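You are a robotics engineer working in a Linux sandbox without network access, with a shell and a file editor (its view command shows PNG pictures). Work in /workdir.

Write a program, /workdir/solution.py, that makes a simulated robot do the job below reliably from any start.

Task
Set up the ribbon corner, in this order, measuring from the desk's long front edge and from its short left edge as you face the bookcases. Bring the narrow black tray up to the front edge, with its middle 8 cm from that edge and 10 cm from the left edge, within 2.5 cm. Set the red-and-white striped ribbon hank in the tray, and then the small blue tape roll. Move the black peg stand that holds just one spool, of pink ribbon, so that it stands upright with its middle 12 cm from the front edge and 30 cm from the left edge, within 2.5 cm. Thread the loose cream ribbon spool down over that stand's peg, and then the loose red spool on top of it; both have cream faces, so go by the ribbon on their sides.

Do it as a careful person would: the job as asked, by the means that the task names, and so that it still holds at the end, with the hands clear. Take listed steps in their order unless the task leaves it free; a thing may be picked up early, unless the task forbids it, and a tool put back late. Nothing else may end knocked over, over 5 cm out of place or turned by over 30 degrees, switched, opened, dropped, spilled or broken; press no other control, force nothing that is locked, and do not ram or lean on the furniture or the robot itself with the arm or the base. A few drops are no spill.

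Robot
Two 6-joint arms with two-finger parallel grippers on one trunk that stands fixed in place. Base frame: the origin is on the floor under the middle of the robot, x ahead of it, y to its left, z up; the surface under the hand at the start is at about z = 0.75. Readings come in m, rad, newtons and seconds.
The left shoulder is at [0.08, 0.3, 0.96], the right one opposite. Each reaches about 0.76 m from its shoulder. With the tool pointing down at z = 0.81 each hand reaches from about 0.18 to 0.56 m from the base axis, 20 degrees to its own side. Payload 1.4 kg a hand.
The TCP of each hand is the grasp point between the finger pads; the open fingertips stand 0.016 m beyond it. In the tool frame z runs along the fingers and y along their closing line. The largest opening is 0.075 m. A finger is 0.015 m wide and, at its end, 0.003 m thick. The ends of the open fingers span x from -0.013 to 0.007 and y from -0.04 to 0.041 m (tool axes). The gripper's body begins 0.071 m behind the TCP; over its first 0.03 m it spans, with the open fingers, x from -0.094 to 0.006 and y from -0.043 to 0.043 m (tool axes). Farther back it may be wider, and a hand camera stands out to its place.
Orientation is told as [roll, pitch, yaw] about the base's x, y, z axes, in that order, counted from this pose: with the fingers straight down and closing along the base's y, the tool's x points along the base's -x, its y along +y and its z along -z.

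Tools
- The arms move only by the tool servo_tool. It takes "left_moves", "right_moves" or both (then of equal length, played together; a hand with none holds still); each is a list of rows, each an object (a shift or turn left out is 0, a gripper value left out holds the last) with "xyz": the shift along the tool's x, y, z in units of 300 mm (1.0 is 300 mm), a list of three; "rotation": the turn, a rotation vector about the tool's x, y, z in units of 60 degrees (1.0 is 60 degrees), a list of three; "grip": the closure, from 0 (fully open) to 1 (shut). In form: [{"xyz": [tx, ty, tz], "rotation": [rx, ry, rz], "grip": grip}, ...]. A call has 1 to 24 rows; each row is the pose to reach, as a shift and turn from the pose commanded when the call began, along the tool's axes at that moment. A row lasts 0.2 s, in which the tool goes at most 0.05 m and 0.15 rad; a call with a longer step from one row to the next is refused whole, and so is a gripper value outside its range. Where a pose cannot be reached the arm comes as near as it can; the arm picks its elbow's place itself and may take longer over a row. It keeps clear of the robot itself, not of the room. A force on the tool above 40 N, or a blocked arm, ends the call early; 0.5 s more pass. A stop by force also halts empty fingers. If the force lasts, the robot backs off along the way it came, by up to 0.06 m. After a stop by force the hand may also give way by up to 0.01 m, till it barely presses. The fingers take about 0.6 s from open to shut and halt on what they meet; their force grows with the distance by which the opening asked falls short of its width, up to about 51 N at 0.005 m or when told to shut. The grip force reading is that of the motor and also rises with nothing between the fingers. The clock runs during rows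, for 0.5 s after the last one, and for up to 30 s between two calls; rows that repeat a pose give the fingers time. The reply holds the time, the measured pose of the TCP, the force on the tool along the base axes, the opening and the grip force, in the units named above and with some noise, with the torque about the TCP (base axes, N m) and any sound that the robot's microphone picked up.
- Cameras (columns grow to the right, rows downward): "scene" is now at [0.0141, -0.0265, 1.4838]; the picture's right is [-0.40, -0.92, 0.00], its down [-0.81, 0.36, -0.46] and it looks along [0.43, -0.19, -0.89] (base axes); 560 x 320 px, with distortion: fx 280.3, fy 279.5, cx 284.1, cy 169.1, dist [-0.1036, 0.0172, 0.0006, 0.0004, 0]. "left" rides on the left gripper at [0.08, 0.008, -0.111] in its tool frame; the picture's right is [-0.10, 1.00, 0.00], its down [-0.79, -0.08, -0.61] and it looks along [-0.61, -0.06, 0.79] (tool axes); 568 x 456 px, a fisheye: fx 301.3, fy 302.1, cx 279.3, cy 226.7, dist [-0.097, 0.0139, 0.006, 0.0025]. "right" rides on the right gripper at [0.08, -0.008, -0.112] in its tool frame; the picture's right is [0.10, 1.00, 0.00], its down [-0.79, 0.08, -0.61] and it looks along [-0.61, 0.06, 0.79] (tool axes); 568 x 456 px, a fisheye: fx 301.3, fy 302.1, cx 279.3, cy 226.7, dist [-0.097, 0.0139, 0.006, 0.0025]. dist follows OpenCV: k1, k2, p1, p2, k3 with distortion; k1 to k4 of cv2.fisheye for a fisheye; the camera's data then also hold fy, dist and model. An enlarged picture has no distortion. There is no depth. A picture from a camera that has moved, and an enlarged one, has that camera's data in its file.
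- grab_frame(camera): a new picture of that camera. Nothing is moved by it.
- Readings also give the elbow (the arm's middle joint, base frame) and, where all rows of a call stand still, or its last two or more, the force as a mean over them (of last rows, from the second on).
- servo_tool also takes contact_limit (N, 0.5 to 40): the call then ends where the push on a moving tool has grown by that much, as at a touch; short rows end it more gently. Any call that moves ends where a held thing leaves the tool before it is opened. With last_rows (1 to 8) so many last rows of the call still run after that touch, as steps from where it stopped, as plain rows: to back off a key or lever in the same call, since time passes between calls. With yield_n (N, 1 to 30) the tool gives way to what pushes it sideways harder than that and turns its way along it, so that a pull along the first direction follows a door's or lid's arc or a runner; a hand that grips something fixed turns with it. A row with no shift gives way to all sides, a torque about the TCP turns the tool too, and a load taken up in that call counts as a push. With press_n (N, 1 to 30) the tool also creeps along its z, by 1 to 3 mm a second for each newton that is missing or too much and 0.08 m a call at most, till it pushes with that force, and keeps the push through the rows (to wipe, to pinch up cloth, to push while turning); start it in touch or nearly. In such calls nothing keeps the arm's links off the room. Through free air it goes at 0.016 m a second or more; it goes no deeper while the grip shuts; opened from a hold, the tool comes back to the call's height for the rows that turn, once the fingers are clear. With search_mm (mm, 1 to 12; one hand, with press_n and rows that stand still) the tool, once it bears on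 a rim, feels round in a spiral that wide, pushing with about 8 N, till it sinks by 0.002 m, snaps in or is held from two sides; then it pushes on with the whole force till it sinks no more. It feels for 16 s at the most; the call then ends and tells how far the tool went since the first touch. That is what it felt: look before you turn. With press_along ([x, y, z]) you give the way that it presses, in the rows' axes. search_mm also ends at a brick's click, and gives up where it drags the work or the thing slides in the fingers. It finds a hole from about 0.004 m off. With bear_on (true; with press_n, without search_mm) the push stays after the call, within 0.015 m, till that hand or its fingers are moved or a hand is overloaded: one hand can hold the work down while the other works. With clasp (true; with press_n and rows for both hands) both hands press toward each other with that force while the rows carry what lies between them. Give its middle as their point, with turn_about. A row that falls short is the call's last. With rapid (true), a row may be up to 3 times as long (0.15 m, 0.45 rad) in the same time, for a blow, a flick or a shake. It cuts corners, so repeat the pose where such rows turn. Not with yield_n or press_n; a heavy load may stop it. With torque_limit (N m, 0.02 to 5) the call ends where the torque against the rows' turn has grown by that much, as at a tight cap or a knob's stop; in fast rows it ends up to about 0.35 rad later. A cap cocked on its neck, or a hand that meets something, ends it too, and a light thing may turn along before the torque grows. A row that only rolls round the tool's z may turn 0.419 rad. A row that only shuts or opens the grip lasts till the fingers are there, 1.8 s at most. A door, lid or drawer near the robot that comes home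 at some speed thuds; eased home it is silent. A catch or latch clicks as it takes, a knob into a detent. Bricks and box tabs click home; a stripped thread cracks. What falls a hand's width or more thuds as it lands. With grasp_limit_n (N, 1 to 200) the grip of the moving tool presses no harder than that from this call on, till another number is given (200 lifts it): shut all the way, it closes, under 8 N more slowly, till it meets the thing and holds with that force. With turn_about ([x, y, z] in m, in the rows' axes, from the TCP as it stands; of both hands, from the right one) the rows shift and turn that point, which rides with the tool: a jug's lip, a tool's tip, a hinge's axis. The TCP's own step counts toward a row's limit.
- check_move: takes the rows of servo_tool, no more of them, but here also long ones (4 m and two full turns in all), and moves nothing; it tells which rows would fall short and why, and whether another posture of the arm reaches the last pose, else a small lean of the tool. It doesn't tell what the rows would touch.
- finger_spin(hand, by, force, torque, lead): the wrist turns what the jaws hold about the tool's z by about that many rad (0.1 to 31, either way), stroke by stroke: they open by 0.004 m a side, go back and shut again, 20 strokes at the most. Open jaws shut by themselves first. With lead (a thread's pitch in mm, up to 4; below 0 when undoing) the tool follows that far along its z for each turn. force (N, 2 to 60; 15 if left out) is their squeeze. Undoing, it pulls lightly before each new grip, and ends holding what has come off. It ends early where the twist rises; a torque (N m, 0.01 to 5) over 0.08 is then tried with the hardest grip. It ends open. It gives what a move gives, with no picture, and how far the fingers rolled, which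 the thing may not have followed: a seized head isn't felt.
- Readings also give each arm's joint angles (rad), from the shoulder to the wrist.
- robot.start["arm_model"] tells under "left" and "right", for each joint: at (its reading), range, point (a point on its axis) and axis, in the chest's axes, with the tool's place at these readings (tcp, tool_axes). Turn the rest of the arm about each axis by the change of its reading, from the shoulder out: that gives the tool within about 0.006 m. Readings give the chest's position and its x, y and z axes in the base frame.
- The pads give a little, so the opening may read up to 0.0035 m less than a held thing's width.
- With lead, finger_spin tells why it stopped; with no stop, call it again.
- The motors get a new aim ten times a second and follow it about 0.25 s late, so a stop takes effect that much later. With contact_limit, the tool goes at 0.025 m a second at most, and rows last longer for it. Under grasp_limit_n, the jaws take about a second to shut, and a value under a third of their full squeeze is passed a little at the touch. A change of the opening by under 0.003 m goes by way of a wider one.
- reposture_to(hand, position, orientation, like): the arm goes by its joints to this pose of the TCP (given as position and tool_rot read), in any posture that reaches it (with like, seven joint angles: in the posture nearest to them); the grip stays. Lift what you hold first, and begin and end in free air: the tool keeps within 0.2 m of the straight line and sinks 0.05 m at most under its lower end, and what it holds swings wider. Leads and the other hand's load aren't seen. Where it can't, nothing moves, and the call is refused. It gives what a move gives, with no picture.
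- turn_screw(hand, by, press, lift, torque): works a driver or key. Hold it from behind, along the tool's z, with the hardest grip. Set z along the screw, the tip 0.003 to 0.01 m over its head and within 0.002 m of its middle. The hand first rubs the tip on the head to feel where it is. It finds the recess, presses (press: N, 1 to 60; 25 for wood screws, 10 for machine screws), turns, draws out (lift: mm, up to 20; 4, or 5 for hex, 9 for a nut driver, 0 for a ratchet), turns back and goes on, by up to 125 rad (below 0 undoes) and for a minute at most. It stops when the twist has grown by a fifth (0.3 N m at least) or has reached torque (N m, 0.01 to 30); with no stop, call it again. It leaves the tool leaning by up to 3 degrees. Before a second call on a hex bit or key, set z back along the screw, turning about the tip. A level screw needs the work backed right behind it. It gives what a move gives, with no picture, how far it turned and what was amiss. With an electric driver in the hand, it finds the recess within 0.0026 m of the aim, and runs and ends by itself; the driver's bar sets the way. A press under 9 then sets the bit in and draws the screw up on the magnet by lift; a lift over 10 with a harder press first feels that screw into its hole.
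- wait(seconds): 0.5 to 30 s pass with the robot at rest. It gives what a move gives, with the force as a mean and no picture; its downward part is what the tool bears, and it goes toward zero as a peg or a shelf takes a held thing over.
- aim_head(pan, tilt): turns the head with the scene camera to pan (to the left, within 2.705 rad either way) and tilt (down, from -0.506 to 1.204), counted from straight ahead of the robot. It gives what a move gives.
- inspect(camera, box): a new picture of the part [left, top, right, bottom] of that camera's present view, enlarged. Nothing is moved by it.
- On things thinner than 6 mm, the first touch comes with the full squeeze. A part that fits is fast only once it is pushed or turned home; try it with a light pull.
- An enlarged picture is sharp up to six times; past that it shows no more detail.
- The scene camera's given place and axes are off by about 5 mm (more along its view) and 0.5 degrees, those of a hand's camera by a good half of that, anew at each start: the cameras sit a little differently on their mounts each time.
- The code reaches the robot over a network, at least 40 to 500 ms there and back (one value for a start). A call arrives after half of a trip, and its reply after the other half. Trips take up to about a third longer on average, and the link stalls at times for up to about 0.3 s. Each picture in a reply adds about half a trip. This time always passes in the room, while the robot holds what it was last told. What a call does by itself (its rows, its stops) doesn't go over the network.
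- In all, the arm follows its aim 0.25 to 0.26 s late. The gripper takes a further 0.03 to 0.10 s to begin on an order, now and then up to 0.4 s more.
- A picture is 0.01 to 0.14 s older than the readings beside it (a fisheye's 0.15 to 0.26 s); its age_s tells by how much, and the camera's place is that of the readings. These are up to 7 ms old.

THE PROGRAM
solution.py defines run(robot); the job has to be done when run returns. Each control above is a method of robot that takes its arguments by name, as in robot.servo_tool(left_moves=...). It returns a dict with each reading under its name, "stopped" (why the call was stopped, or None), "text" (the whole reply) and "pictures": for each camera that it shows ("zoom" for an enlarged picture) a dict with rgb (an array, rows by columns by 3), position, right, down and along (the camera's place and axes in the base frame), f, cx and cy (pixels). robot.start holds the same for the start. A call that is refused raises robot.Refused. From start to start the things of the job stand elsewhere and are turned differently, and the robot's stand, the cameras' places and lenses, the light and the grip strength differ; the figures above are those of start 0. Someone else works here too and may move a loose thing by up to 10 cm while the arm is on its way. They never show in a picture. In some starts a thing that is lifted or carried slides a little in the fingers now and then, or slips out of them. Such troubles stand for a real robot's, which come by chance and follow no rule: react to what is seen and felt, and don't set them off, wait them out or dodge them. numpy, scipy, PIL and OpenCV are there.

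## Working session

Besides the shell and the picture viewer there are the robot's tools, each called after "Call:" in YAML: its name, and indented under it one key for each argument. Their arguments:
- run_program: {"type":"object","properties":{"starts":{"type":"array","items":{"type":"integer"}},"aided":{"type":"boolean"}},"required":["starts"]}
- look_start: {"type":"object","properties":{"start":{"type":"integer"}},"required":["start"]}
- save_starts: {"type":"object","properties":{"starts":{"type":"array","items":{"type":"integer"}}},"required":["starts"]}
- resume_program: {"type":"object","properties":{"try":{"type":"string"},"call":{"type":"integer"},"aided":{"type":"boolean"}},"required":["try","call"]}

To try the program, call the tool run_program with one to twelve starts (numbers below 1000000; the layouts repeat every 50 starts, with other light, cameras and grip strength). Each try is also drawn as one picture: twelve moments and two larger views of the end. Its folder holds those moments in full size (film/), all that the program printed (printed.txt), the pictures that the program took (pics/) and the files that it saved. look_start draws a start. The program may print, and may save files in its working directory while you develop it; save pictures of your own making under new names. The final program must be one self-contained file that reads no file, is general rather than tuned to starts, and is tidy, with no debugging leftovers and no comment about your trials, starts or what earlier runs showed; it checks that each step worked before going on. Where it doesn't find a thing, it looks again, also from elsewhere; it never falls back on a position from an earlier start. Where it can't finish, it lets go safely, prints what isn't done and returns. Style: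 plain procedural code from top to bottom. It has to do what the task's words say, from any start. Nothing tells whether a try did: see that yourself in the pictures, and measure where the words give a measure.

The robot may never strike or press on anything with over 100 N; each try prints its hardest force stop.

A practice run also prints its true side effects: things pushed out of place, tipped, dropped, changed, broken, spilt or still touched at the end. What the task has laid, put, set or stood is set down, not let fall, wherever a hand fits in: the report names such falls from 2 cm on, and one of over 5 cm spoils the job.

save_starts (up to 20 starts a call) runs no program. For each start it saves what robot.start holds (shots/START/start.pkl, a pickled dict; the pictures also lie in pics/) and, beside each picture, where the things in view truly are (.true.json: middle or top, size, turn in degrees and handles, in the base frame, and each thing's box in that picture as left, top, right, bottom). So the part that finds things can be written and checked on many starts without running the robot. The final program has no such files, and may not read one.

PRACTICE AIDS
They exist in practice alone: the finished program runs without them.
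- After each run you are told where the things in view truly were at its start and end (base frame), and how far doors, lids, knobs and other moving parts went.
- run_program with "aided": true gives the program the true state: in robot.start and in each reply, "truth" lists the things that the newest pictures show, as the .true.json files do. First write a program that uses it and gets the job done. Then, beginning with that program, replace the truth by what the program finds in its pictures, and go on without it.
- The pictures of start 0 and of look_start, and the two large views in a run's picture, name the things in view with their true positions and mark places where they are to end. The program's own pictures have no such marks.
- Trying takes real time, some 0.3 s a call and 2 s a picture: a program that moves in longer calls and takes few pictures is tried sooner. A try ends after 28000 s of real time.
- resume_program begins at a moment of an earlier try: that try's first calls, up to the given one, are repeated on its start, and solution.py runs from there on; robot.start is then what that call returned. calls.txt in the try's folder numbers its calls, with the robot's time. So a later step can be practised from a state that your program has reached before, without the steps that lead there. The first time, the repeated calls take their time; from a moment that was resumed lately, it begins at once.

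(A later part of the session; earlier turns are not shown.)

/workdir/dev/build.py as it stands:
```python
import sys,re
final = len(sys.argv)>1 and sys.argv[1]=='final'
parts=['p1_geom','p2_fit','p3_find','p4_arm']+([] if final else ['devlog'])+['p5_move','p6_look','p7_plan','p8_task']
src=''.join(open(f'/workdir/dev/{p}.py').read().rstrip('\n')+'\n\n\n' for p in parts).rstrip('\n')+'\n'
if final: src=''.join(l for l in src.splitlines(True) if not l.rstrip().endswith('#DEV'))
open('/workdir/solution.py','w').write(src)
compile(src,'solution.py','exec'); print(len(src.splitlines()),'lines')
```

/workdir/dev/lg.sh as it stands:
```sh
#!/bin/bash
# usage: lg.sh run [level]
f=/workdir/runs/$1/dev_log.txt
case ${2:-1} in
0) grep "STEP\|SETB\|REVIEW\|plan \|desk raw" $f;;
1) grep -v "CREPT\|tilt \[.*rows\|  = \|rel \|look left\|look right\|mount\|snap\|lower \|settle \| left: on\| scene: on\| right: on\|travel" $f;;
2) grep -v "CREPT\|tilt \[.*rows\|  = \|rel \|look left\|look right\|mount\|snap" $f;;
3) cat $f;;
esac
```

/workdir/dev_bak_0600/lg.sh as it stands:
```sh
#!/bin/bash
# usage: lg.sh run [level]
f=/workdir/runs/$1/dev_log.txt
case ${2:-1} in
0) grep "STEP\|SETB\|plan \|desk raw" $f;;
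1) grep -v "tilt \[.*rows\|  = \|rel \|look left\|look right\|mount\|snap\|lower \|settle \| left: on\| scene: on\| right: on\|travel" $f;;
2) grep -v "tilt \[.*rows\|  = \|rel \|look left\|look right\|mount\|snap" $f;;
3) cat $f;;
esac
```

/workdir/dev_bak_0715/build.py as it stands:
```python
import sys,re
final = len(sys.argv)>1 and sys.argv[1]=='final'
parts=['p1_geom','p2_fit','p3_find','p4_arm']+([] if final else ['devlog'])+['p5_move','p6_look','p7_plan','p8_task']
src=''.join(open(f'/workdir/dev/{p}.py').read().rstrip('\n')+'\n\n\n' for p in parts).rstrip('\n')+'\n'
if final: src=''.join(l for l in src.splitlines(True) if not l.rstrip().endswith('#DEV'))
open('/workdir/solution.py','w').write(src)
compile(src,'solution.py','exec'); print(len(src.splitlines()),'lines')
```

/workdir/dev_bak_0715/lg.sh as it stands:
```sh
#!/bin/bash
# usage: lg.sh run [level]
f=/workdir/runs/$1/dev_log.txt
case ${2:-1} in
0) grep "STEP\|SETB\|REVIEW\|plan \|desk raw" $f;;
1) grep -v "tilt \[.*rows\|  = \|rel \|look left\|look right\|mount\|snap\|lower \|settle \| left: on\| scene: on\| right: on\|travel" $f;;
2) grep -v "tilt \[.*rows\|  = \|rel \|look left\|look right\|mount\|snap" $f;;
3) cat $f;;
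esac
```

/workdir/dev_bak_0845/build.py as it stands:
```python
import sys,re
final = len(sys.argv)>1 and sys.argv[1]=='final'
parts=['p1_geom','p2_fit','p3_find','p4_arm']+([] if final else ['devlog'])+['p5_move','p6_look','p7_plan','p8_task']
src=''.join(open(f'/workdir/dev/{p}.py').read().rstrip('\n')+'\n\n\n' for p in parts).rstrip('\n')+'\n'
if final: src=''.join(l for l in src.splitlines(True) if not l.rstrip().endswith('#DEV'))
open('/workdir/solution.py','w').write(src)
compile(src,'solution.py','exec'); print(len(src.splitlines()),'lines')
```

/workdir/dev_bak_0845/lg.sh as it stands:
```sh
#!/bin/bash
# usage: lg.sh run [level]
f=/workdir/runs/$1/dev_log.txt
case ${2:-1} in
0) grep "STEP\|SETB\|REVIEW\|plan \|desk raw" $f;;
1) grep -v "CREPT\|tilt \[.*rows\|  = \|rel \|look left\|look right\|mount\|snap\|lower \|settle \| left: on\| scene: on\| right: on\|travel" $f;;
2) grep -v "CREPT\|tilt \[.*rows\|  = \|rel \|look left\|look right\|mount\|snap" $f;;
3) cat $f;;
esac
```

Call:
run_program:
  starts: [65,73,74,76,77,78,79,80,82,83,85,87]

```text
start 65: the program ran to its end; ended at 388 s after 356 calls; force stops 0; side effects: none; picture: runs/041_start65/film.png
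truly, at the start (base frame, m): ribbon tray middle [0.678, 0.144, 0.758], turned 0.0 degrees; white packing desk middle [0.755, -0.9, 0.375], turned -90.0 degrees; striped ribbon hank middle [0.536, 0.229, 0.757], turned -129.0 degrees; ribbon tray top [0.678, 0.144, 0.754], turned 0.0 degrees; washi tape roll middle [0.444, 0.021, 0.758], turned -151.0 degrees; tall ribbon stand middle [0.536, -0.055, 0.82], turned -120.0 degrees; ribbon spool middle [0.515, -0.165, 0.762], turned -161.0 degrees; ribbon spool middle [0.341, -0.148, 0.762], turned 82.0 degrees; sheet of tissue paper middle [0.405, -0.39, 0.75], its own corners [[0.305, -0.265, 0.75], [0.305, -0.515, 0.75], [0.505, -0.515, 0.75], [0.505, -0.265, 0.75]], 100% lying open; ribbon spool middle [0.536, -0.055, 0.77], turned -120.0 degrees; flat yellow parcel middle [0.703, -0.428, 0.757], turned -32.0 degrees; flat pink parcel middle [0.708, -0.434, 0.764], turned -31.0 degrees; bubble wrap sheet middle [0.699, -0.445, 0.752], turned -90.0 degrees; small filled mailer middle [0.748, -0.427, 0.833], turned -90.0 degrees; crumpled filled mailer middle [0.826, -0.238, 0.85], turned -90.0 degrees
truly, at the end (base frame, m): ribbon tray middle [0.359, 0.148, 0.758], turned 0.0 degrees; white packing desk middle [0.755, -0.9, 0.375], turned -90.0 degrees; striped ribbon hank middle [0.359, 0.151, 0.761], turned 180.0 degrees; ribbon tray top [0.359, 0.148, 0.754], turned 0.0 degrees; washi tape roll middle [0.359, 0.104, 0.762], turned -151.0 degrees; tall ribbon stand middle [0.399, -0.051, 0.82], turned -119.0 degrees; ribbon spool middle [0.399, -0.051, 0.793], turned -161.0 degrees; ribbon spool middle [0.4, -0.051, 0.816], turned 81.0 degrees; sheet of tissue paper middle [0.405, -0.39, 0.75], its own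 corners [[0.305, -0.265, 0.75], [0.305, -0.515, 0.75], [0.505, -0.515, 0.75], [0.505, -0.265, 0.75]], 100% lying open; flat yellow parcel middle [0.703, -0.428, 0.757], turned -32.0 degrees; flat pink parcel middle [0.708, -0.434, 0.764], turned -31.0 degrees; ribbon spool middle [0.399, -0.051, 0.77], turned -119.0 degrees; bubble wrap sheet middle [0.699, -0.445, 0.752], turned -90.0 degrees; order card middle [0.58, -0.715, 0.75], turned -90.0 degrees; small filled mailer middle [0.748, -0.427, 0.833], turned -90.0 degrees
Trying again: the tray is not well between the fingers
While letting go: the left hand was stopped: stopped in row 1 (left hand): the held thing left the tool; the commanded pose is now the measured one
The ribbon corner is set up.

start 73: the program ran to its end; ended at 384 s after 322 calls; force stops 0; side effects: none; picture: runs/041_start73/film.png
truly, at the start (base frame, m): ribbon tray middle [0.541, 0.106, 0.758], turned 0.0 degrees; white packing desk middle [0.755, -0.9, 0.375], turned -90.0 degrees; striped ribbon hank middle [0.462, 0.206, 0.757], turned -105.0 degrees; ribbon tray top [0.541, 0.106, 0.754], turned 0.0 degrees; washi tape roll middle [0.435, -0.051, 0.758], turned -26.0 degrees; tall ribbon stand middle [0.554, -0.087, 0.82], turned 174.0 degrees; ribbon spool middle [0.486, -0.206, 0.762], turned 133.0 degrees; ribbon spool middle [0.348, -0.161, 0.762], turned -154.0 degrees; sheet of tissue paper middle [0.405, -0.39, 0.75], its own corners [[0.305, -0.265, 0.75], [0.305, -0.515, 0.75], [0.505, -0.515, 0.75], [0.505, -0.265, 0.75]], 100% lying open; ribbon spool middle [0.554, -0.087, 0.77], turned 174.0 degrees; flat yellow parcel middle [0.703, -0.428, 0.757], turned -32.0 degrees; flat pink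 parcel middle [0.708, -0.434, 0.764], turned -31.0 degrees; bubble wrap sheet middle [0.699, -0.445, 0.752], turned -90.0 degrees; small filled mailer middle [0.748, -0.427, 0.833], turned -90.0 degrees; crumpled filled mailer middle [0.826, -0.238, 0.85], turned -90.0 degrees
truly, at the end (base frame, m): ribbon tray middle [0.363, 0.148, 0.758], turned 0.0 degrees; white packing desk middle [0.755, -0.9, 0.375], turned -90.0 degrees; striped ribbon hank middle [0.364, 0.148, 0.761], turned -180.0 degrees; ribbon tray top [0.363, 0.148, 0.754], turned 0.0 degrees; washi tape roll middle [0.362, 0.192, 0.762], turned -25.0 degrees; tall ribbon stand middle [0.399, -0.05, 0.82], turned 176.0 degrees; ribbon spool middle [0.398, -0.05, 0.793], turned 133.0 degrees; ribbon spool middle [0.399, -0.049, 0.816], turned -153.0 degrees; sheet of tissue paper middle [0.405, -0.39, 0.75], its own corners [[0.305, -0.265, 0.75], [0.305, -0.515, 0.75], [0.505, -0.515, 0.75], [0.505, -0.265, 0.75]], 100% lying open; flat yellow parcel middle [0.703, -0.428, 0.757], turned -32.0 degrees; flat pink parcel middle [0.708, -0.434, 0.764], turned -31.0 degrees; bubble wrap sheet middle [0.699, -0.445, 0.752], turned -90.0 degrees; order card middle [0.58, -0.715, 0.75], turned -90.0 degrees; ribbon spool middle [0.399, -0.05, 0.77], turned 176.0 degrees; small filled mailer middle [0.748, -0.427, 0.833], turned -90.0 degrees
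The ribbon corner is set up.

start 74: the program ran to its end; ended at 376 s after 315 calls; force stops 0; side effects: none; picture: runs/041_start74/film.png
truly, at the start (base frame, m): ribbon tray middle [0.595, 0.03, 0.758], turned 0.0 degrees; white packing desk middle [0.755, -0.95, 0.375], turned -90.0 degrees; striped ribbon hank middle [0.509, 0.062, 0.757], turned 49.0 degrees; ribbon tray top [0.595, 0.03, 0.754], turned 0.0 degrees; washi tape roll middle [0.493, -0.046, 0.758], turned -26.0 degrees; tall ribbon stand middle [0.542, -0.139, 0.82], turned 80.0 degrees; ribbon spool middle [0.48, -0.256, 0.762], turned -50.0 degrees; ribbon spool middle [0.325, -0.217, 0.762], turned -161.0 degrees; sheet of tissue paper middle [0.405, -0.44, 0.75], its own corners [[0.305, -0.315, 0.75], [0.305, -0.565, 0.75], [0.505, -0.565, 0.75], [0.505, -0.315, 0.75]], 100% lying open; ribbon spool middle [0.542, -0.139, 0.77], turned 80.0 degrees; flat yellow parcel middle [0.703, -0.478, 0.757], turned -32.0 degrees; flat pink parcel middle [0.708, -0.484, 0.764], turned -31.0 degrees; bubble wrap sheet middle [0.699, -0.495, 0.752], turned -90.0 degrees; small filled mailer middle [0.748, -0.477, 0.833], turned -90.0 degrees; crumpled filled mailer middle [0.826, -0.288, 0.85], turned -90.0 degrees
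truly, at the end (base frame, m): ribbon tray middle [0.36, 0.101, 0.758], turned -1.0 degrees; white packing desk middle [0.755, -0.95, 0.375], turned -90.0 degrees; striped ribbon hank middle [0.361, 0.101, 0.761], turned -1.0 degrees; ribbon tray top [0.36, 0.101, 0.754], turned -1.0 degrees; washi tape roll middle [0.361, 0.146, 0.762], turned -26.0 degrees; tall ribbon stand middle [0.399, -0.103, 0.82], turned 77.0 degrees; ribbon spool middle [0.4, -0.104, 0.793], turned -49.0 degrees; ribbon spool middle [0.398, -0.102, 0.816], turned -162.0 degrees; sheet of tissue paper middle [0.405, -0.44, 0.75], its own corners [[0.305, -0.315, 0.75], [0.305, -0.565, 0.75], [0.505, -0.565, 0.75], [0.505, -0.315, 0.75]], 100% lying open; ribbon spool middle [0.399, -0.103, 0.77], turned 77.0 degrees; flat yellow parcel middle [0.703, -0.478, 0.757], turned -32.0 degrees; flat pink parcel middle [0.708, -0.484, 0.764], turned -31.0 degrees; bubble wrap sheet middle [0.699, -0.495, 0.752], turned -90.0 degrees; small filled mailer middle [0.748, -0.477, 0.833], turned -90.0 degrees
The ribbon corner is set up.

start 76: the program ran to its end; ended at 384 s after 317 calls; force stops 0; side effects: none; picture: runs/041_start76/film.png
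truly, at the start (base frame, m): ribbon tray middle [0.642, 0.137, 0.758], turned 0.0 degrees; white packing desk middle [0.755, -0.85, 0.375], turned -90.0 degrees; striped ribbon hank middle [0.531, 0.116, 0.757], turned -43.0 degrees; ribbon tray top [0.642, 0.137, 0.754], turned 0.0 degrees; washi tape roll middle [0.474, -0.008, 0.758], turned -42.0 degrees; tall ribbon stand middle [0.563, -0.045, 0.82], turned -61.0 degrees; ribbon spool middle [0.494, -0.144, 0.762], turned -14.0 degrees; ribbon spool middle [0.391, -0.109, 0.762], turned -46.0 degrees; sheet of tissue paper middle [0.405, -0.34, 0.75], its own corners [[0.305, -0.215, 0.75], [0.305, -0.465, 0.75], [0.505, -0.465, 0.75], [0.505, -0.215, 0.75]], 100% lying open; ribbon spool middle [0.563, -0.045, 0.77], turned -61.0 degrees; flat yellow parcel middle [0.703, -0.378, 0.757], turned -32.0 degrees; flat pink parcel middle [0.708, -0.384, 0.764], turned -31.0 degrees; bubble wrap sheet middle [0.699, -0.395, 0.752], turned -90.0 degrees; small filled mailer middle [0.748, -0.377, 0.833], turned -90.0 degrees; order card middle [0.58, -0.665, 0.75], turned -90.0 degrees; crumpled filled mailer middle [0.826, -0.188, 0.85], turned -90.0 degrees
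truly, at the end (base frame, m): ribbon tray middle [0.363, 0.205, 0.758], turned -1.0 degrees; white packing desk middle [0.755, -0.85, 0.375], turned -90.0 degrees; striped ribbon hank middle [0.365, 0.205, 0.761], turned -1.0 degrees; ribbon tray top [0.363, 0.205, 0.754], turned -1.0 degrees; washi tape roll middle [0.363, 0.248, 0.762], turned -43.0 degrees; tall ribbon stand middle [0.398, -0.001, 0.82], turned -62.0 degrees; ribbon spool middle [0.398, -0.002, 0.793], turned -15.0 degrees; ribbon spool middle [0.398, -0.002, 0.816], turned -47.0 degrees; sheet of tissue paper middle [0.405, -0.34, 0.75], its own corners [[0.305, -0.215, 0.75], [0.305, -0.465, 0.75], [0.505, -0.465, 0.75], [0.505, -0.215, 0.75]], 100% lying open; order card middle [0.58, -0.665, 0.75], turned -90.0 degrees; flat yellow parcel middle [0.703, -0.378, 0.757], turned -32.0 degrees; flat pink parcel middle [0.708, -0.384, 0.764], turned -31.0 degrees; bubble wrap sheet middle [0.699, -0.395, 0.752], turned -90.0 degrees; small filled mailer middle [0.748, -0.377, 0.833], turned -90.0 degrees; ribbon spool middle [0.398, -0.001, 0.77], turned -62.0 degrees
The ribbon corner is set up.

start 77: the program ran to its end; ended at 386 s after 303 calls; force stops 0; side effects: none; picture: runs/041_start77/film.png
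truly, at the start (base frame, m): ribbon tray middle [0.585, 0.176, 0.758], turned 0.0 degrees; white packing desk middle [0.755, -0.9, 0.375], turned -90.0 degrees; striped ribbon hank middle [0.508, 0.204, 0.757], turned -25.0 degrees; ribbon tray top [0.585, 0.176, 0.754], turned 0.0 degrees; washi tape roll middle [0.346, 0.036, 0.758], turned -132.0 degrees; tall ribbon stand middle [0.522, -0.054, 0.82], turned -35.0 degrees; ribbon spool middle [0.487, -0.204, 0.762], turned 93.0 degrees; ribbon spool middle [0.37, -0.17, 0.762], turned -90.0 degrees; sheet of tissue paper middle [0.405, -0.39, 0.75], its own corners [[0.305, -0.265, 0.75], [0.305, -0.515, 0.75], [0.505, -0.515, 0.75], [0.505, -0.265, 0.75]], 100% lying open; ribbon spool middle [0.522, -0.054, 0.77], turned -35.0 degrees; flat yellow parcel middle [0.703, -0.428, 0.757], turned -32.0 degrees; flat pink parcel middle [0.708, -0.434, 0.764], turned -31.0 degrees; bubble wrap sheet middle [0.699, -0.445, 0.752], turned -90.0 degrees; small filled mailer middle [0.748, -0.427, 0.833], turned -90.0 degrees; crumpled filled mailer middle [0.826, -0.238, 0.85], turned -90.0 degrees
truly, at the end (base frame, m): ribbon tray middle [0.368, 0.139, 0.758], turned -1.0 degrees; white packing desk middle [0.755, -0.9, 0.375], turned -90.0 degrees; striped ribbon hank middle [0.368, 0.14, 0.761], turned -1.0 degrees; ribbon tray top [0.368, 0.139, 0.754], turned -1.0 degrees; washi tape roll middle [0.367, 0.093, 0.762], turned -119.0 degrees; tall ribbon stand middle [0.396, -0.057, 0.82], turned -43.0 degrees; ribbon spool middle [0.395, -0.058, 0.793], turned 91.0 degrees; ribbon spool middle [0.396, -0.057, 0.816], turned -89.0 degrees; sheet of tissue paper middle [0.405, -0.39, 0.75], its own corners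 [[0.305, -0.265, 0.75], [0.305, -0.515, 0.75], [0.505, -0.515, 0.75], [0.505, -0.265, 0.75]], 100% lying open; ribbon spool middle [0.396, -0.058, 0.77], turned -44.0 degrees; flat yellow parcel middle [0.703, -0.428, 0.757], turned -32.0 degrees; flat pink parcel middle [0.708, -0.434, 0.764], turned -31.0 degrees; bubble wrap sheet middle [0.699, -0.445, 0.752], turned -90.0 degrees; order card middle [0.58, -0.715, 0.75], turned -90.0 degrees; small filled mailer middle [0.748, -0.427, 0.833], turned -90.0 degrees
Trying again: the right hand was stopped: stopped in row 1 (right hand): the held thing left the tool; the commanded pose is now the measured one
The ribbon corner is set up.

start 78: the program ran to its end; ended at 406 s after 321 calls; force stops 0; side effects: none; picture: runs/041_start78/film.png
truly, at the start (base frame, m): ribbon tray middle [0.529, 0.078, 0.758], turned 0.0 degrees; white packing desk middle [0.705, -0.9, 0.375], turned -90.0 degrees; striped ribbon hank middle [0.47, 0.227, 0.757], turned 44.0 degrees; ribbon tray top [0.529, 0.078, 0.754], turned 0.0 degrees; washi tape roll middle [0.285, 0.05, 0.758], turned -80.0 degrees; tall ribbon stand middle [0.462, -0.084, 0.82], turned -154.0 degrees; ribbon spool middle [0.419, -0.196, 0.762], turned -120.0 degrees; ribbon spool middle [0.281, -0.161, 0.762], turned 106.0 degrees; sheet of tissue paper middle [0.355, -0.39, 0.75], its own corners [[0.255, -0.265, 0.75], [0.255, -0.515, 0.75], [0.455, -0.515, 0.75], [0.455, -0.265, 0.75]], 100% lying open; ribbon spool middle [0.462, -0.084, 0.77], turned -154.0 degrees; flat yellow parcel middle [0.653, -0.428, 0.757], turned -32.0 degrees; flat pink parcel middle [0.658, -0.434, 0.764], turned -31.0 degrees; bubble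 wrap sheet middle [0.649, -0.445, 0.752], turned -90.0 degrees; small filled mailer middle [0.698, -0.427, 0.833], turned -90.0 degrees; crumpled filled mailer middle [0.776, -0.238, 0.85], turned -90.0 degrees
truly, at the end (base frame, m): ribbon tray middle [0.314, 0.151, 0.758], turned 1.0 degrees; white packing desk middle [0.705, -0.9, 0.375], turned -90.0 degrees; striped ribbon hank middle [0.313, 0.151, 0.761], turned 1.0 degrees; ribbon tray top [0.314, 0.151, 0.754], turned 1.0 degrees; washi tape roll middle [0.315, 0.108, 0.762], turned -79.0 degrees; tall ribbon stand middle [0.349, -0.051, 0.82], turned -154.0 degrees; ribbon spool middle [0.349, -0.051, 0.793], turned -119.0 degrees; ribbon spool middle [0.349, -0.052, 0.816], turned 106.0 degrees; sheet of tissue paper middle [0.355, -0.39, 0.75], its own corners [[0.255, -0.265, 0.75], [0.255, -0.515, 0.75], [0.455, -0.515, 0.75], [0.455, -0.265, 0.75]], 100% lying open; flat yellow parcel middle [0.653, -0.428, 0.757], turned -32.0 degrees; flat pink parcel middle [0.658, -0.434, 0.764], turned -31.0 degrees; bubble wrap sheet middle [0.649, -0.445, 0.752], turned -90.0 degrees; small filled mailer middle [0.698, -0.427, 0.833], turned -90.0 degrees; order card middle [0.53, -0.715, 0.75], turned -90.0 degrees; ribbon spool middle [0.349, -0.051, 0.77], turned -154.0 degrees
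The ribbon corner is set up.

start 79: the program ran to its end; ended at 460 s after 361 calls; force stops 0; side effects: none; picture: runs/041_start79/film.png
truly, at the start (base frame, m): ribbon tray middle [0.508, 0.195, 0.758], turned 0.0 degrees; white packing desk middle [0.705, -0.9, 0.375], turned -90.0 degrees; striped ribbon hank middle [0.426, 0.082, 0.757], turned -25.0 degrees; ribbon tray top [0.508, 0.195, 0.754], turned 0.0 degrees; washi tape roll middle [0.504, 0.059, 0.758], turned -86.0 degrees; tall ribbon stand middle [0.514, -0.063, 0.82], turned -118.0 degrees; ribbon spool middle [0.437, -0.198, 0.762], turned -94.0 degrees; ribbon spool middle [0.265, -0.168, 0.762], turned 2.0 degrees; sheet of tissue paper middle [0.355, -0.39, 0.75], its own corners [[0.255, -0.265, 0.75], [0.255, -0.515, 0.75], [0.455, -0.515, 0.75], [0.455, -0.265, 0.75]], 100% lying open; ribbon spool middle [0.514, -0.063, 0.77], turned -118.0 degrees; flat yellow parcel middle [0.653, -0.428, 0.757], turned -32.0 degrees; flat pink parcel middle [0.658, -0.434, 0.764], turned -31.0 degrees; bubble wrap sheet middle [0.649, -0.445, 0.752], turned -90.0 degrees; small filled mailer middle [0.698, -0.427, 0.833], turned -90.0 degrees; crumpled filled mailer middle [0.776, -0.238, 0.85], turned -90.0 degrees
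truly, at the end (base frame, m): ribbon tray middle [0.306, 0.15, 0.758], turned -1.0 degrees; white packing desk middle [0.705, -0.9, 0.375], turned -90.0 degrees; striped ribbon hank middle [0.307, 0.151, 0.761], turned -1.0 degrees; ribbon tray top [0.306, 0.15, 0.754], turned -1.0 degrees; washi tape roll middle [0.306, 0.105, 0.762], turned -57.0 degrees; tall ribbon stand middle [0.347, -0.05, 0.82], turned -120.0 degrees; ribbon spool middle [0.346, -0.051, 0.793], turned -94.0 degrees; ribbon spool middle [0.347, -0.049, 0.816], turned 1.0 degrees; sheet of tissue paper middle [0.355, -0.39, 0.75], its own corners [[0.255, -0.265, 0.75], [0.255, -0.515, 0.75], [0.455, -0.515, 0.75], [0.455, -0.265, 0.75]], 100% lying open; flat yellow parcel middle [0.653, -0.428, 0.757], turned -32.0 degrees; flat pink parcel middle [0.658, -0.434, 0.764], turned -31.0 degrees; bubble wrap sheet middle [0.649, -0.445, 0.752], turned -90.0 degrees; small filled mailer middle [0.698, -0.427, 0.833], turned -90.0 degrees; order card middle [0.53, -0.715, 0.75], turned -90.0 degrees; ribbon spool middle [0.347, -0.05, 0.77], turned -120.0 degrees
Trying again: the right hand was stopped: stopped in row 4 (right hand): the held thing left the tool; the commanded pose is now the measured one
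The ribbon corner is set up.

start 80: the program ran to its end; ended at 400 s after 308 calls; force stops 0; side effects: none; picture: runs/041_start80/film.png
truly, at the start (base frame, m): ribbon tray middle [0.601, 0.103, 0.758], turned 0.0 degrees; white packing desk middle [0.755, -0.85, 0.375], turned -90.0 degrees; striped ribbon hank middle [0.575, 0.26, 0.757], turned -30.0 degrees; ribbon tray top [0.601, 0.103, 0.754], turned 0.0 degrees; washi tape roll middle [0.373, 0.048, 0.758], turned -42.0 degrees; tall ribbon stand middle [0.516, -0.006, 0.82], turned 75.0 degrees; ribbon spool middle [0.441, -0.137, 0.762], turned -47.0 degrees; ribbon spool middle [0.319, -0.106, 0.762], turned 30.0 degrees; sheet of tissue paper middle [0.405, -0.34, 0.75], its own corners [[0.305, -0.215, 0.75], [0.305, -0.465, 0.75], [0.505, -0.465, 0.75], [0.505, -0.215, 0.75]], 100% lying open; ribbon spool middle [0.516, -0.006, 0.77], turned 75.0 degrees; flat yellow parcel middle [0.703, -0.378, 0.757], turned -32.0 degrees; flat pink parcel middle [0.708, -0.384, 0.764], turned -31.0 degrees; bubble wrap sheet middle [0.699, -0.395, 0.752], turned -90.0 degrees; small filled mailer middle [0.748, -0.377, 0.833], turned -90.0 degrees; order card middle [0.58, -0.665, 0.75], turned -90.0 degrees; crumpled filled mailer middle [0.826, -0.188, 0.85], turned -90.0 degrees
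truly, at the end (base frame, m): ribbon tray middle [0.359, 0.2, 0.758], turned 0.0 degrees; white packing desk middle [0.755, -0.85, 0.375], turned -90.0 degrees; striped ribbon hank middle [0.361, 0.203, 0.761], turned 180.0 degrees; ribbon tray top [0.359, 0.2, 0.754], turned 0.0 degrees; washi tape roll middle [0.359, 0.156, 0.762], turned -44.0 degrees; tall ribbon stand middle [0.398, -0.002, 0.82], turned 74.0 degrees; ribbon spool middle [0.398, -0.003, 0.793], turned -51.0 degrees; ribbon spool middle [0.397, -0.003, 0.816], turned 31.0 degrees; sheet of tissue paper middle [0.405, -0.34, 0.75], its own corners [[0.305, -0.215, 0.75], [0.305, -0.465, 0.75], [0.505, -0.465, 0.75], [0.505, -0.215, 0.75]], 100% lying open; order card middle [0.58, -0.665, 0.75], turned -90.0 degrees; flat yellow parcel middle [0.703, -0.378, 0.757], turned -32.0 degrees; flat pink parcel middle [0.708, -0.384, 0.764], turned -31.0 degrees; bubble wrap sheet middle [0.699, -0.395, 0.752], turned -90.0 degrees; small filled mailer middle [0.748, -0.377, 0.833], turned -90.0 degrees
The ribbon corner is set up.

start 82: the program ran to its end; ended at 407 s after 323 calls; force stops 0; side effects: none; picture: runs/041_start82/film.png
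truly, at the start (base frame, m): ribbon tray middle [0.615, 0.175, 0.758], turned 0.0 degrees; white packing desk middle [0.705, -0.9, 0.375], turned -90.0 degrees; striped ribbon hank middle [0.422, 0.125, 0.757], turned 151.0 degrees; ribbon tray top [0.615, 0.175, 0.754], turned 0.0 degrees; washi tape roll middle [0.368, 0.037, 0.758], turned -107.0 degrees; tall ribbon stand middle [0.46, -0.074, 0.82], turned 45.0 degrees; ribbon spool middle [0.444, -0.194, 0.762], turned -88.0 degrees; ribbon spool middle [0.287, -0.161, 0.762], turned 120.0 degrees; sheet of tissue paper middle [0.355, -0.39, 0.75], its own corners [[0.255, -0.265, 0.75], [0.255, -0.515, 0.75], [0.455, -0.515, 0.75], [0.455, -0.265, 0.75]], 100% lying open; ribbon spool middle [0.46, -0.074, 0.77], turned 45.0 degrees; flat yellow parcel middle [0.653, -0.428, 0.757], turned -32.0 degrees; flat pink parcel middle [0.658, -0.434, 0.764], turned -31.0 degrees; bubble wrap sheet middle [0.649, -0.445, 0.752], turned -90.0 degrees; small filled mailer middle [0.698, -0.427, 0.833], turned -90.0 degrees; crumpled filled mailer middle [0.776, -0.238, 0.85], turned -90.0 degrees
truly, at the end (base frame, m): ribbon tray middle [0.309, 0.152, 0.758], turned -2.0 degrees; white packing desk middle [0.705, -0.9, 0.375], turned -90.0 degrees; striped ribbon hank middle [0.31, 0.154, 0.761], turned 178.0 degrees; ribbon tray top [0.309, 0.152, 0.754], turned -2.0 degrees; washi tape roll middle [0.308, 0.107, 0.762], turned -110.0 degrees; tall ribbon stand middle [0.354, -0.049, 0.82], turned 46.0 degrees; ribbon spool middle [0.353, -0.049, 0.793], turned -89.0 degrees; ribbon spool middle [0.355, -0.049, 0.816], turned 120.0 degrees; sheet of tissue paper middle [0.355, -0.39, 0.75], its own corners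 [[0.255, -0.265, 0.75], [0.255, -0.515, 0.75], [0.455, -0.515, 0.75], [0.455, -0.265, 0.75]], 100% lying open; flat yellow parcel middle [0.653, -0.428, 0.757], turned -32.0 degrees; flat pink parcel middle [0.658, -0.434, 0.764], turned -31.0 degrees; bubble wrap sheet middle [0.649, -0.445, 0.752], turned -90.0 degrees; small filled mailer middle [0.698, -0.427, 0.833], turned -90.0 degrees; order card middle [0.53, -0.715, 0.75], turned -90.0 degrees; ribbon spool middle [0.354, -0.049, 0.77], turned 46.0 degrees
Trying again: the hank is not where it was
The ribbon corner is set up.

start 83: the program ran to its end; ended at 340 s after 298 calls; force stops 0; side effects: none; picture: runs/041_start83/film.png
truly, at the start (base frame, m): ribbon tray middle [0.543, 0.172, 0.758], turned 0.0 degrees; white packing desk middle [0.755, -0.9, 0.375], turned -90.0 degrees; striped ribbon hank middle [0.466, 0.22, 0.757], turned -61.0 degrees; ribbon tray top [0.543, 0.172, 0.754], turned 0.0 degrees; washi tape roll middle [0.35, 0.017, 0.758], turned 31.0 degrees; tall ribbon stand middle [0.535, -0.075, 0.82], turned 74.0 degrees; ribbon spool middle [0.465, -0.178, 0.762], turned 149.0 degrees; ribbon spool middle [0.354, -0.162, 0.762], turned 105.0 degrees; sheet of tissue paper middle [0.405, -0.39, 0.75], its own corners [[0.305, -0.265, 0.75], [0.305, -0.515, 0.75], [0.505, -0.515, 0.75], [0.505, -0.265, 0.75]], 100% lying open; ribbon spool middle [0.535, -0.075, 0.77], turned 74.0 degrees; flat yellow parcel middle [0.703, -0.428, 0.757], turned -32.0 degrees; flat pink parcel middle [0.708, -0.434, 0.764], turned -31.0 degrees; bubble wrap sheet middle [0.699, -0.445, 0.752], turned -90.0 degrees; small filled mailer middle [0.748, -0.427, 0.833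], turned -90.0 degrees; crumpled filled mailer middle [0.826, -0.238, 0.85], turned -90.0 degrees
truly, at the end (base frame, m): ribbon tray middle [0.358, 0.148, 0.758], turned 0.0 degrees; white packing desk middle [0.755, -0.9, 0.375], turned -90.0 degrees; striped ribbon hank middle [0.359, 0.149, 0.761], turned -180.0 degrees; ribbon tray top [0.358, 0.148, 0.754], turned 0.0 degrees; washi tape roll middle [0.358, 0.104, 0.762], turned 31.0 degrees; tall ribbon stand middle [0.402, -0.054, 0.82], turned 75.0 degrees; ribbon spool middle [0.402, -0.055, 0.793], turned 149.0 degrees; ribbon spool middle [0.401, -0.055, 0.816], turned 105.0 degrees; sheet of tissue paper middle [0.405, -0.39, 0.75], its own corners [[0.305, -0.265, 0.75], [0.305, -0.515, 0.75], [0.505, -0.515, 0.75], [0.505, -0.265, 0.75]], 100% lying open; flat yellow parcel middle [0.703, -0.428, 0.757], turned -32.0 degrees; flat pink parcel middle [0.708, -0.434, 0.764], turned -31.0 degrees; order card middle [0.58, -0.715, 0.75], turned -90.0 degrees; ribbon spool middle [0.402, -0.054, 0.77], turned 75.0 degrees; bubble wrap sheet middle [0.699, -0.445, 0.752], turned -90.0 degrees; small filled mailer middle [0.748, -0.427, 0.833], turned -90.0 degrees
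The ribbon corner is set up.

start 85: the program ran to its end; ended at 380 s after 333 calls; force stops 0; side effects: none; picture: runs/041_start85/film.png
truly, at the start (base frame, m): ribbon tray middle [0.688, 0.152, 0.758], turned 0.0 degrees; white packing desk middle [0.805, -0.85, 0.375], turned -90.0 degrees; striped ribbon hank middle [0.518, 0.191, 0.757], turned 118.0 degrees; ribbon tray top [0.688, 0.152, 0.754], turned 0.0 degrees; washi tape roll middle [0.407, 0.088, 0.758], turned 173.0 degrees; tall ribbon stand middle [0.562, -0.02, 0.82], turned 91.0 degrees; ribbon spool middle [0.525, -0.128, 0.762], turned 120.0 degrees; ribbon spool middle [0.376, -0.108, 0.762], turned 73.0 degrees; sheet of tissue paper middle [0.455, -0.34, 0.75], its own corners [[0.355, -0.215, 0.75], [0.355, -0.465, 0.75], [0.555, -0.465, 0.75], [0.555, -0.215, 0.75]], 100% lying open; ribbon spool middle [0.562, -0.02, 0.77], turned 91.0 degrees; flat yellow parcel middle [0.753, -0.378, 0.757], turned -32.0 degrees; flat pink parcel middle [0.758, -0.384, 0.764], turned -31.0 degrees; bubble wrap sheet middle [0.749, -0.395, 0.752], turned -90.0 degrees; small filled mailer middle [0.798, -0.377, 0.833], turned -90.0 degrees
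truly, at the end (base frame, m): ribbon tray middle [0.416, 0.197, 0.758], turned 1.0 degrees; white packing desk middle [0.805, -0.85, 0.375], turned -90.0 degrees; striped ribbon hank middle [0.417, 0.197, 0.761], turned 1.0 degrees; ribbon tray top [0.416, 0.197, 0.754], turned 1.0 degrees; washi tape roll middle [0.415, 0.243, 0.762], turned 174.0 degrees; tall ribbon stand middle [0.45, -0.004, 0.82], turned 94.0 degrees; ribbon spool middle [0.45, -0.005, 0.793], turned 119.0 degrees; ribbon spool middle [0.449, -0.004, 0.816], turned 72.0 degrees; sheet of tissue paper middle [0.455, -0.34, 0.75], its own corners [[0.355, -0.215, 0.75], [0.355, -0.465, 0.75], [0.555, -0.465, 0.75], [0.555, -0.215, 0.75]], 100% lying open; order card middle [0.63, -0.665, 0.75], turned -90.0 degrees
The ribbon corner is set up.

start 87: the program ran to its end; ended at 401 s after 329 calls; force stops 0; side effects: none; picture: runs/041_start87/film.png
truly, at the start (base frame, m): ribbon tray middle [0.634, 0.106, 0.758], turned 0.0 degrees; white packing desk middle [0.755, -0.95, 0.375], turned -90.0 degrees; striped ribbon hank middle [0.491, 0.053, 0.757], turned 17.0 degrees; ribbon tray top [0.634, 0.106, 0.754], turned 0.0 degrees; washi tape roll middle [0.437, -0.099, 0.758], turned 4.0 degrees; tall ribbon stand middle [0.54, -0.112, 0.82], turned -177.0 degrees; ribbon spool middle [0.512, -0.215, 0.762], turned 48.0 degrees; ribbon spool middle [0.39, -0.231, 0.762], turned -88.0 degrees; sheet of tissue paper middle [0.405, -0.44, 0.75], its own corners [[0.305, -0.315, 0.75], [0.305, -0.565, 0.75], [0.505, -0.565, 0.75], [0.505, -0.315, 0.75]], 100% lying open; ribbon spool middle [0.54, -0.112, 0.77], turned -177.0 degrees; flat yellow parcel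 middle [0.703, -0.478, 0.757], turned -32.0 degrees; flat pink parcel middle [0.708, -0.484, 0.764], turned -31.0 degrees; bubble wrap sheet middle [0.699, -0.495, 0.752], turned -90.0 degrees; small filled mailer middle [0.748, -0.477, 0.833], turned -90.0 degrees; crumpled filled mailer middle [0.826, -0.288, 0.85], turned -90.0 degrees
truly, at the end (base frame, m): ribbon tray middle [0.36, 0.095, 0.758], turned -2.0 degrees; white packing desk middle [0.755, -0.95, 0.375], turned -90.0 degrees; striped ribbon hank middle [0.361, 0.098, 0.761], turned -2.0 degrees; ribbon tray top [0.36, 0.095, 0.754], turned -2.0 degrees; washi tape roll middle [0.359, 0.053, 0.762], turned 0.0 degrees; tall ribbon stand middle [0.4, -0.099, 0.82], turned -178.0 degrees; ribbon spool middle [0.401, -0.099, 0.793], turned 49.0 degrees; ribbon spool middle [0.401, -0.1, 0.816], turned -88.0 degrees; sheet of tissue paper middle [0.405, -0.44, 0.75], its own corners [[0.305, -0.315, 0.75], [0.305, -0.565, 0.75], [0.505, -0.565, 0.75], [0.505, -0.315, 0.75]], 100% lying open; ribbon spool middle [0.4, -0.099, 0.77], turned -178.0 degrees; flat yellow parcel middle [0.703, -0.478, 0.757], turned -32.0 degrees; flat pink parcel middle [0.708, -0.484, 0.764], turned -31.0 degrees; bubble wrap sheet middle [0.699, -0.495, 0.752], turned -90.0 degrees; small filled mailer middle [0.748, -0.477, 0.833], turned -90.0 degrees
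Trying again: the hank has been moved
The ribbon corner is set up.
```

```bash
cd /workdir; for s in 65 77 79; do echo "== $s"; dev/lg.sh 041_start$s 1 | grep -B7 -A5 SETBACK | cut -c1-170; done
```

```text
== 65
   8.0   redness -0.018730860203504562
   8.0 REVIEW agreed=True went wrong=False []
   8.0 STEP tray
   8.0  plan tray: cost 1.24 left pick [0.671 0.213 0.773 0.005 0.785 0.   ] place [0.352 0.215 0.773 0.009 0.785 0.   ] width 0.0025
  24.8   over rim: miss [-0.5  0.8 -0.9]
  28.8   at grip: seen=True miss [3.5 0.8 1. ]
  31.2   shut: 0.0019 force 33.6
  33.1 SETBACK the tray is not well between the fingers
  43.6 REVIEW agreed=False went wrong=True [('tray', 21)]
  43.6 STEP tray
  43.6  plan tray: cost 1.04 left pick [ 0.653  0.213  0.774 -0.004  0.663  0.   ] place [0.354 0.215 0.774 0.009 0.663 0.   ] width 0.0025
  55.9   over rim: miss [ 0.5 -3.1 -0.4]
  60.9   at grip: seen=True miss [ 0.3  0.5 -0.3]
== 77
 180.9 STEP stand
 180.9  plan stand: cost 0.24 right pick [ 0.524 -0.053  0.872  0.524  0.489  0.   ] place [ 0.404 -0.055  0.872  0.528  0.489  0.   ] width 0.008
 194.8   over rim: miss [-0.  -0.7 -0.5]
 209.8   at grip: seen=True miss [-1.8  0.8 -0.7]
 212.3   shut: 0.0067 force 39.8
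 213.8    in hand stand: [0.1 0.  1.2] rot [-0.  -1.4  0. ] at [ 53.6   0.3 109.5]
 219.0    in hand stand: [13.3  0.  16.7] rot [0.  0.8 0. ] at [ 66.9  -0.9 126.3]
 222.3 SETBACK the right hand was stopped: stopped in row 1 (right hand): the held thing left the tool; the commanded pose is now the measured one
 232.9 REVIEW agreed=True went wrong=True []
 232.9 STEP cream spool
 232.9  plan cream spool: cost 2.80 right pick [ 0.491 -0.202  0.77  -1.309 -0.28   0.   ] place [ 0.401 -0.057  0.801 -1.309 -0.28   0.   ] width 0.068
 254.7   over rim: miss [-1.1  0.4 -1.6]
 264.1   at grip: seen=True miss [-0.8  1.4 -0.1]
== 79
 294.2   spool at [ -0.82  -0.17 132.98] (scene z 132.6) force [-0.7, 0.0, 1.4]
 318.6 REVIEW agreed=True went wrong=False []
 318.6 STEP red spool
 318.6  plan red spool: cost 3.03 right pick [ 0.26  -0.175  0.77  -1.309 -0.35   0.   ] place [ 0.341 -0.057  0.824 -1.309 -0.35   0.   ] width 0.068
 337.2   over rim: miss [-0.1  0.7 -1.5]
 346.6   at grip: seen=True miss [0.3 1.4 0.6]
 348.8   shut: 0.0653 force 30.3
 351.3 SETBACK the right hand was stopped: stopped in row 4 (right hand): the held thing left the tool; the commanded pose is now the measured one
 369.0   redness 0.3164620101451874
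 369.0 REVIEW agreed=True went wrong=True [('stand', 4), ('cream spool', 4)]
 369.0 STEP red spool
 369.0  plan red spool: cost 2.85 right pick [ 0.261 -0.175  0.77  -1.309 -0.35   0.   ] place [ 0.341 -0.057  0.824 -1.309 -0.35   0.   ] width 0.068
 391.3   over rim: miss [-1.5 -0.8 -0.7]
```

```bash
cd /workdir && cp -r dev dev_bak_0930 && python3 dev/build.py final && python3 dev/lint.py && md5sum solution.py && grep -n "DEV\|note(\|snap(\|open(\|pickle\|truth" solution.py; grep -n "#" solution.py | grep -v "# -----" | cut -c1-160; sed -n 1,60p solution.py
```

```text
1732 lines
unused local learn_mount {'eye'}
unused local compartment_cost {'side'}
unused local threading_cost {'width'}
1732 lines; longest 120 over120 0
e08e3f60462e7a9180c3102b7c0bf55c  solution.py
14:# Places on the desk count from its front left corner: x away from the front edge, y to the left.
23:# Sizes of the things, in metres.
552:    # Floor boards, patches of sun and rows of things run like the front edge too:
553:    # it is the innermost line that is unbroken or ends the left edge.
"""Sets up the ribbon corner: tray, hank, tape roll, peg stand and two spools."""
from functools import partial
from itertools import product

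import cv2
import numpy as np
from scipy.spatial import cKDTree
from scipy.spatial.transform import Rotation

UP = np.array([0.0, 0.0, 1.0])
TOOL_DOWN = np.diag([-1.0, 1.0, -1.0])
DESK_Z = 0.75

# Places on the desk count from its front left corner: x away from the front edge, y to the left.
GOALS = {"tray": (0.08, -0.10), "stand": (0.12, -0.30)}
WORK_AREA = (0.58, 0.66)
LOOKOUTS = ((0.05, -0.12), (0.05, -0.4), (0.2, -0.12), (0.2, -0.4))
SPOOLS = ("cream spool", "red spool")
NAMES = ("tray", "hank", "roll", "stand", *SPOOLS)
PARCEL_HEIGHT = 0.22
ROUNDS = 22

# Sizes of the things, in metres.
TRAY_SIZE = np.array([0.0557, 0.135, 0.0165])
TRAY_FLOOR, TRAY_WALL, COMPARTMENT_SPACING = 0.004, 0.0025, 0.0451
HANK_SIZE = np.array([0.047, 0.0276, 0.015])
HANK_ROUNDING, STRIPE_WIDTH, STRIPE_START, STRIPE_SLANT = 0.0046, 0.006245, -0.0194, 0.204
ROLL_RADIUS, ROLL_BORE, ROLL_HEIGHT = 0.018, 0.01224, 0.01625
SPOOL_RADIUS, SPOOL_BORE, SPOOL_HEIGHT, RIBBON_RADIUS = 0.034, 0.0054, 0.023, 0.032
PEG_RADIUS, STAND_HEIGHT, STAND_FOOT = 0.004, 0.14, 0.008
STACK_BASE = STAND_FOOT + SPOOL_HEIGHT
TRAY_CORNER, TRAY_UNDER, TRAY_LIP = 0.008, 0.0045, 0.0008


# ---------------------------------------------------------------- geometry

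def norm(v):
    return np.linalg.norm(v, axis=-1)


def unit(v):
    return v / np.maximum(norm(v), 1e-12)[..., None]


def turn(vector):
    return Rotation.from_rotvec(vector).as_matrix()


def turn_vector(matrix):
    return Rotation.from_matrix(matrix).as_rotvec()


def turn_onto(a, b):
    """The shortest rotation that takes direction a to direction b."""
    axis = np.cross(a, b)
    return turn(unit(axis) * np.arctan2(norm(axis), a @ b))


def frame(rotation, position):
    result = np.eye(4)
```

Call:
run_program:
  starts: [88,89]

```text
start 88: the program ran to its end; ended at 347 s after 323 calls; force stops 0; side effects: none; picture: runs/042_start88/film.png
truly, at the start (base frame, m): ribbon tray middle [0.656, 0.065, 0.758], turned 0.0 degrees; white packing desk middle [0.805, -0.9, 0.375], turned -90.0 degrees; striped ribbon hank middle [0.605, 0.188, 0.757], turned -76.0 degrees; ribbon tray top [0.656, 0.065, 0.754], turned 0.0 degrees; washi tape roll middle [0.566, 0.047, 0.758], turned 84.0 degrees; tall ribbon stand middle [0.586, -0.094, 0.82], turned -40.0 degrees; ribbon spool middle [0.536, -0.196, 0.762], turned -5.0 degrees; ribbon spool middle [0.437, -0.167, 0.762], turned 0.0 degrees; sheet of tissue paper middle [0.455, -0.39, 0.75], its own corners [[0.355, -0.265, 0.75], [0.355, -0.515, 0.75], [0.555, -0.515, 0.75], [0.555, -0.265, 0.75]], 100% lying open; ribbon spool middle [0.586, -0.094, 0.77], turned -40.0 degrees; flat yellow parcel middle [0.753, -0.428, 0.757], turned -32.0 degrees; flat pink parcel middle [0.758, -0.434, 0.764], turned -31.0 degrees; bubble wrap sheet middle [0.749, -0.445, 0.752], turned -90.0 degrees; small filled mailer middle [0.798, -0.427, 0.833], turned -90.0 degrees
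truly, at the end (base frame, m): ribbon tray middle [0.41, 0.143, 0.758], turned 0.0 degrees; white packing desk middle [0.805, -0.9, 0.375], turned -90.0 degrees; striped ribbon hank middle [0.409, 0.147, 0.761], turned 179.0 degrees; ribbon tray top [0.41, 0.143, 0.754], turned 0.0 degrees; washi tape roll middle [0.412, 0.1, 0.762], turned 129.0 degrees; tall ribbon stand middle [0.447, -0.051, 0.82], turned -41.0 degrees; ribbon spool middle [0.448, -0.052, 0.793], turned 10.0 degrees; ribbon spool middle [0.446, -0.052, 0.816], turned 0.0 degrees; sheet of tissue paper middle [0.455, -0.39, 0.75], its own corners [[0.355, -0.265, 0.75], [0.355, -0.515, 0.75], [0.555, -0.515, 0.75], [0.555, -0.265, 0.75]], 100% lying open; ribbon spool middle [0.447, -0.051, 0.77], turned -41.0 degrees; order card middle [0.63, -0.715, 0.75], turned -90.0 degrees; flat yellow parcel middle [0.753, -0.428, 0.757], turned -32.0 degrees; flat pink parcel middle [0.758, -0.434, 0.764], turned -31.0 degrees
The ribbon corner is set up.

start 89: the program ran to its end; ended at 329 s after 303 calls; force stops 0; side effects: none; picture: runs/042_start89/film.png
truly, at the start (base frame, m): ribbon tray middle [0.532, 0.15, 0.758], turned 0.0 degrees; white packing desk middle [0.705, -0.9, 0.375], turned -90.0 degrees; striped ribbon hank middle [0.451, 0.159, 0.757], turned -121.0 degrees; ribbon tray top [0.532, 0.15, 0.754], turned 0.0 degrees; washi tape roll middle [0.431, 0.08, 0.758], turned -42.0 degrees; tall ribbon stand middle [0.493, -0.055, 0.82], turned -85.0 degrees; ribbon spool middle [0.47, -0.16, 0.762], turned -86.0 degrees; ribbon spool middle [0.338, -0.159, 0.762], turned -69.0 degrees; sheet of tissue paper middle [0.355, -0.39, 0.75], its own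 corners [[0.255, -0.265, 0.75], [0.255, -0.515, 0.75], [0.455, -0.515, 0.75], [0.455, -0.265, 0.75]], 100% lying open; ribbon spool middle [0.493, -0.055, 0.77], turned -85.0 degrees; flat yellow parcel middle [0.653, -0.428, 0.757], turned -32.0 degrees; flat pink parcel middle [0.658, -0.434, 0.764], turned -31.0 degrees; bubble wrap sheet middle [0.649, -0.445, 0.752], turned -90.0 degrees; small filled mailer middle [0.698, -0.427, 0.833], turned -90.0 degrees; crumpled filled mailer middle [0.776, -0.238, 0.85], turned -90.0 degrees
truly, at the end (base frame, m): ribbon tray middle [0.317, 0.146, 0.758], turned -1.0 degrees; white packing desk middle [0.705, -0.9, 0.375], turned -90.0 degrees; striped ribbon hank middle [0.317, 0.146, 0.761], turned 179.0 degrees; ribbon tray top [0.317, 0.146, 0.754], turned -1.0 degrees; washi tape roll middle [0.319, 0.189, 0.762], turned -45.0 degrees; tall ribbon stand middle [0.351, -0.053, 0.82], turned -86.0 degrees; ribbon spool middle [0.352, -0.053, 0.793], turned -90.0 degrees; ribbon spool middle [0.351, -0.053, 0.816], turned -64.0 degrees; sheet of tissue paper middle [0.355, -0.39, 0.75], its own corners [[0.255, -0.265, 0.75], [0.255, -0.515, 0.75], [0.455, -0.515, 0.75], [0.455, -0.265, 0.75]], 100% lying open; flat yellow parcel middle [0.653, -0.428, 0.757], turned -32.0 degrees; flat pink parcel middle [0.658, -0.434, 0.764], turned -31.0 degrees; bubble wrap sheet middle [0.649, -0.445, 0.752], turned -90.0 degrees; small filled mailer middle [0.698, -0.427, 0.833], turned -90.0 degrees; order card middle [0.53, -0.715, 0.75], turned -90.0 degrees; ribbon spool middle [0.351, -0.053, 0.77], turned -86.0 degrees
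The ribbon corner is set up.
```

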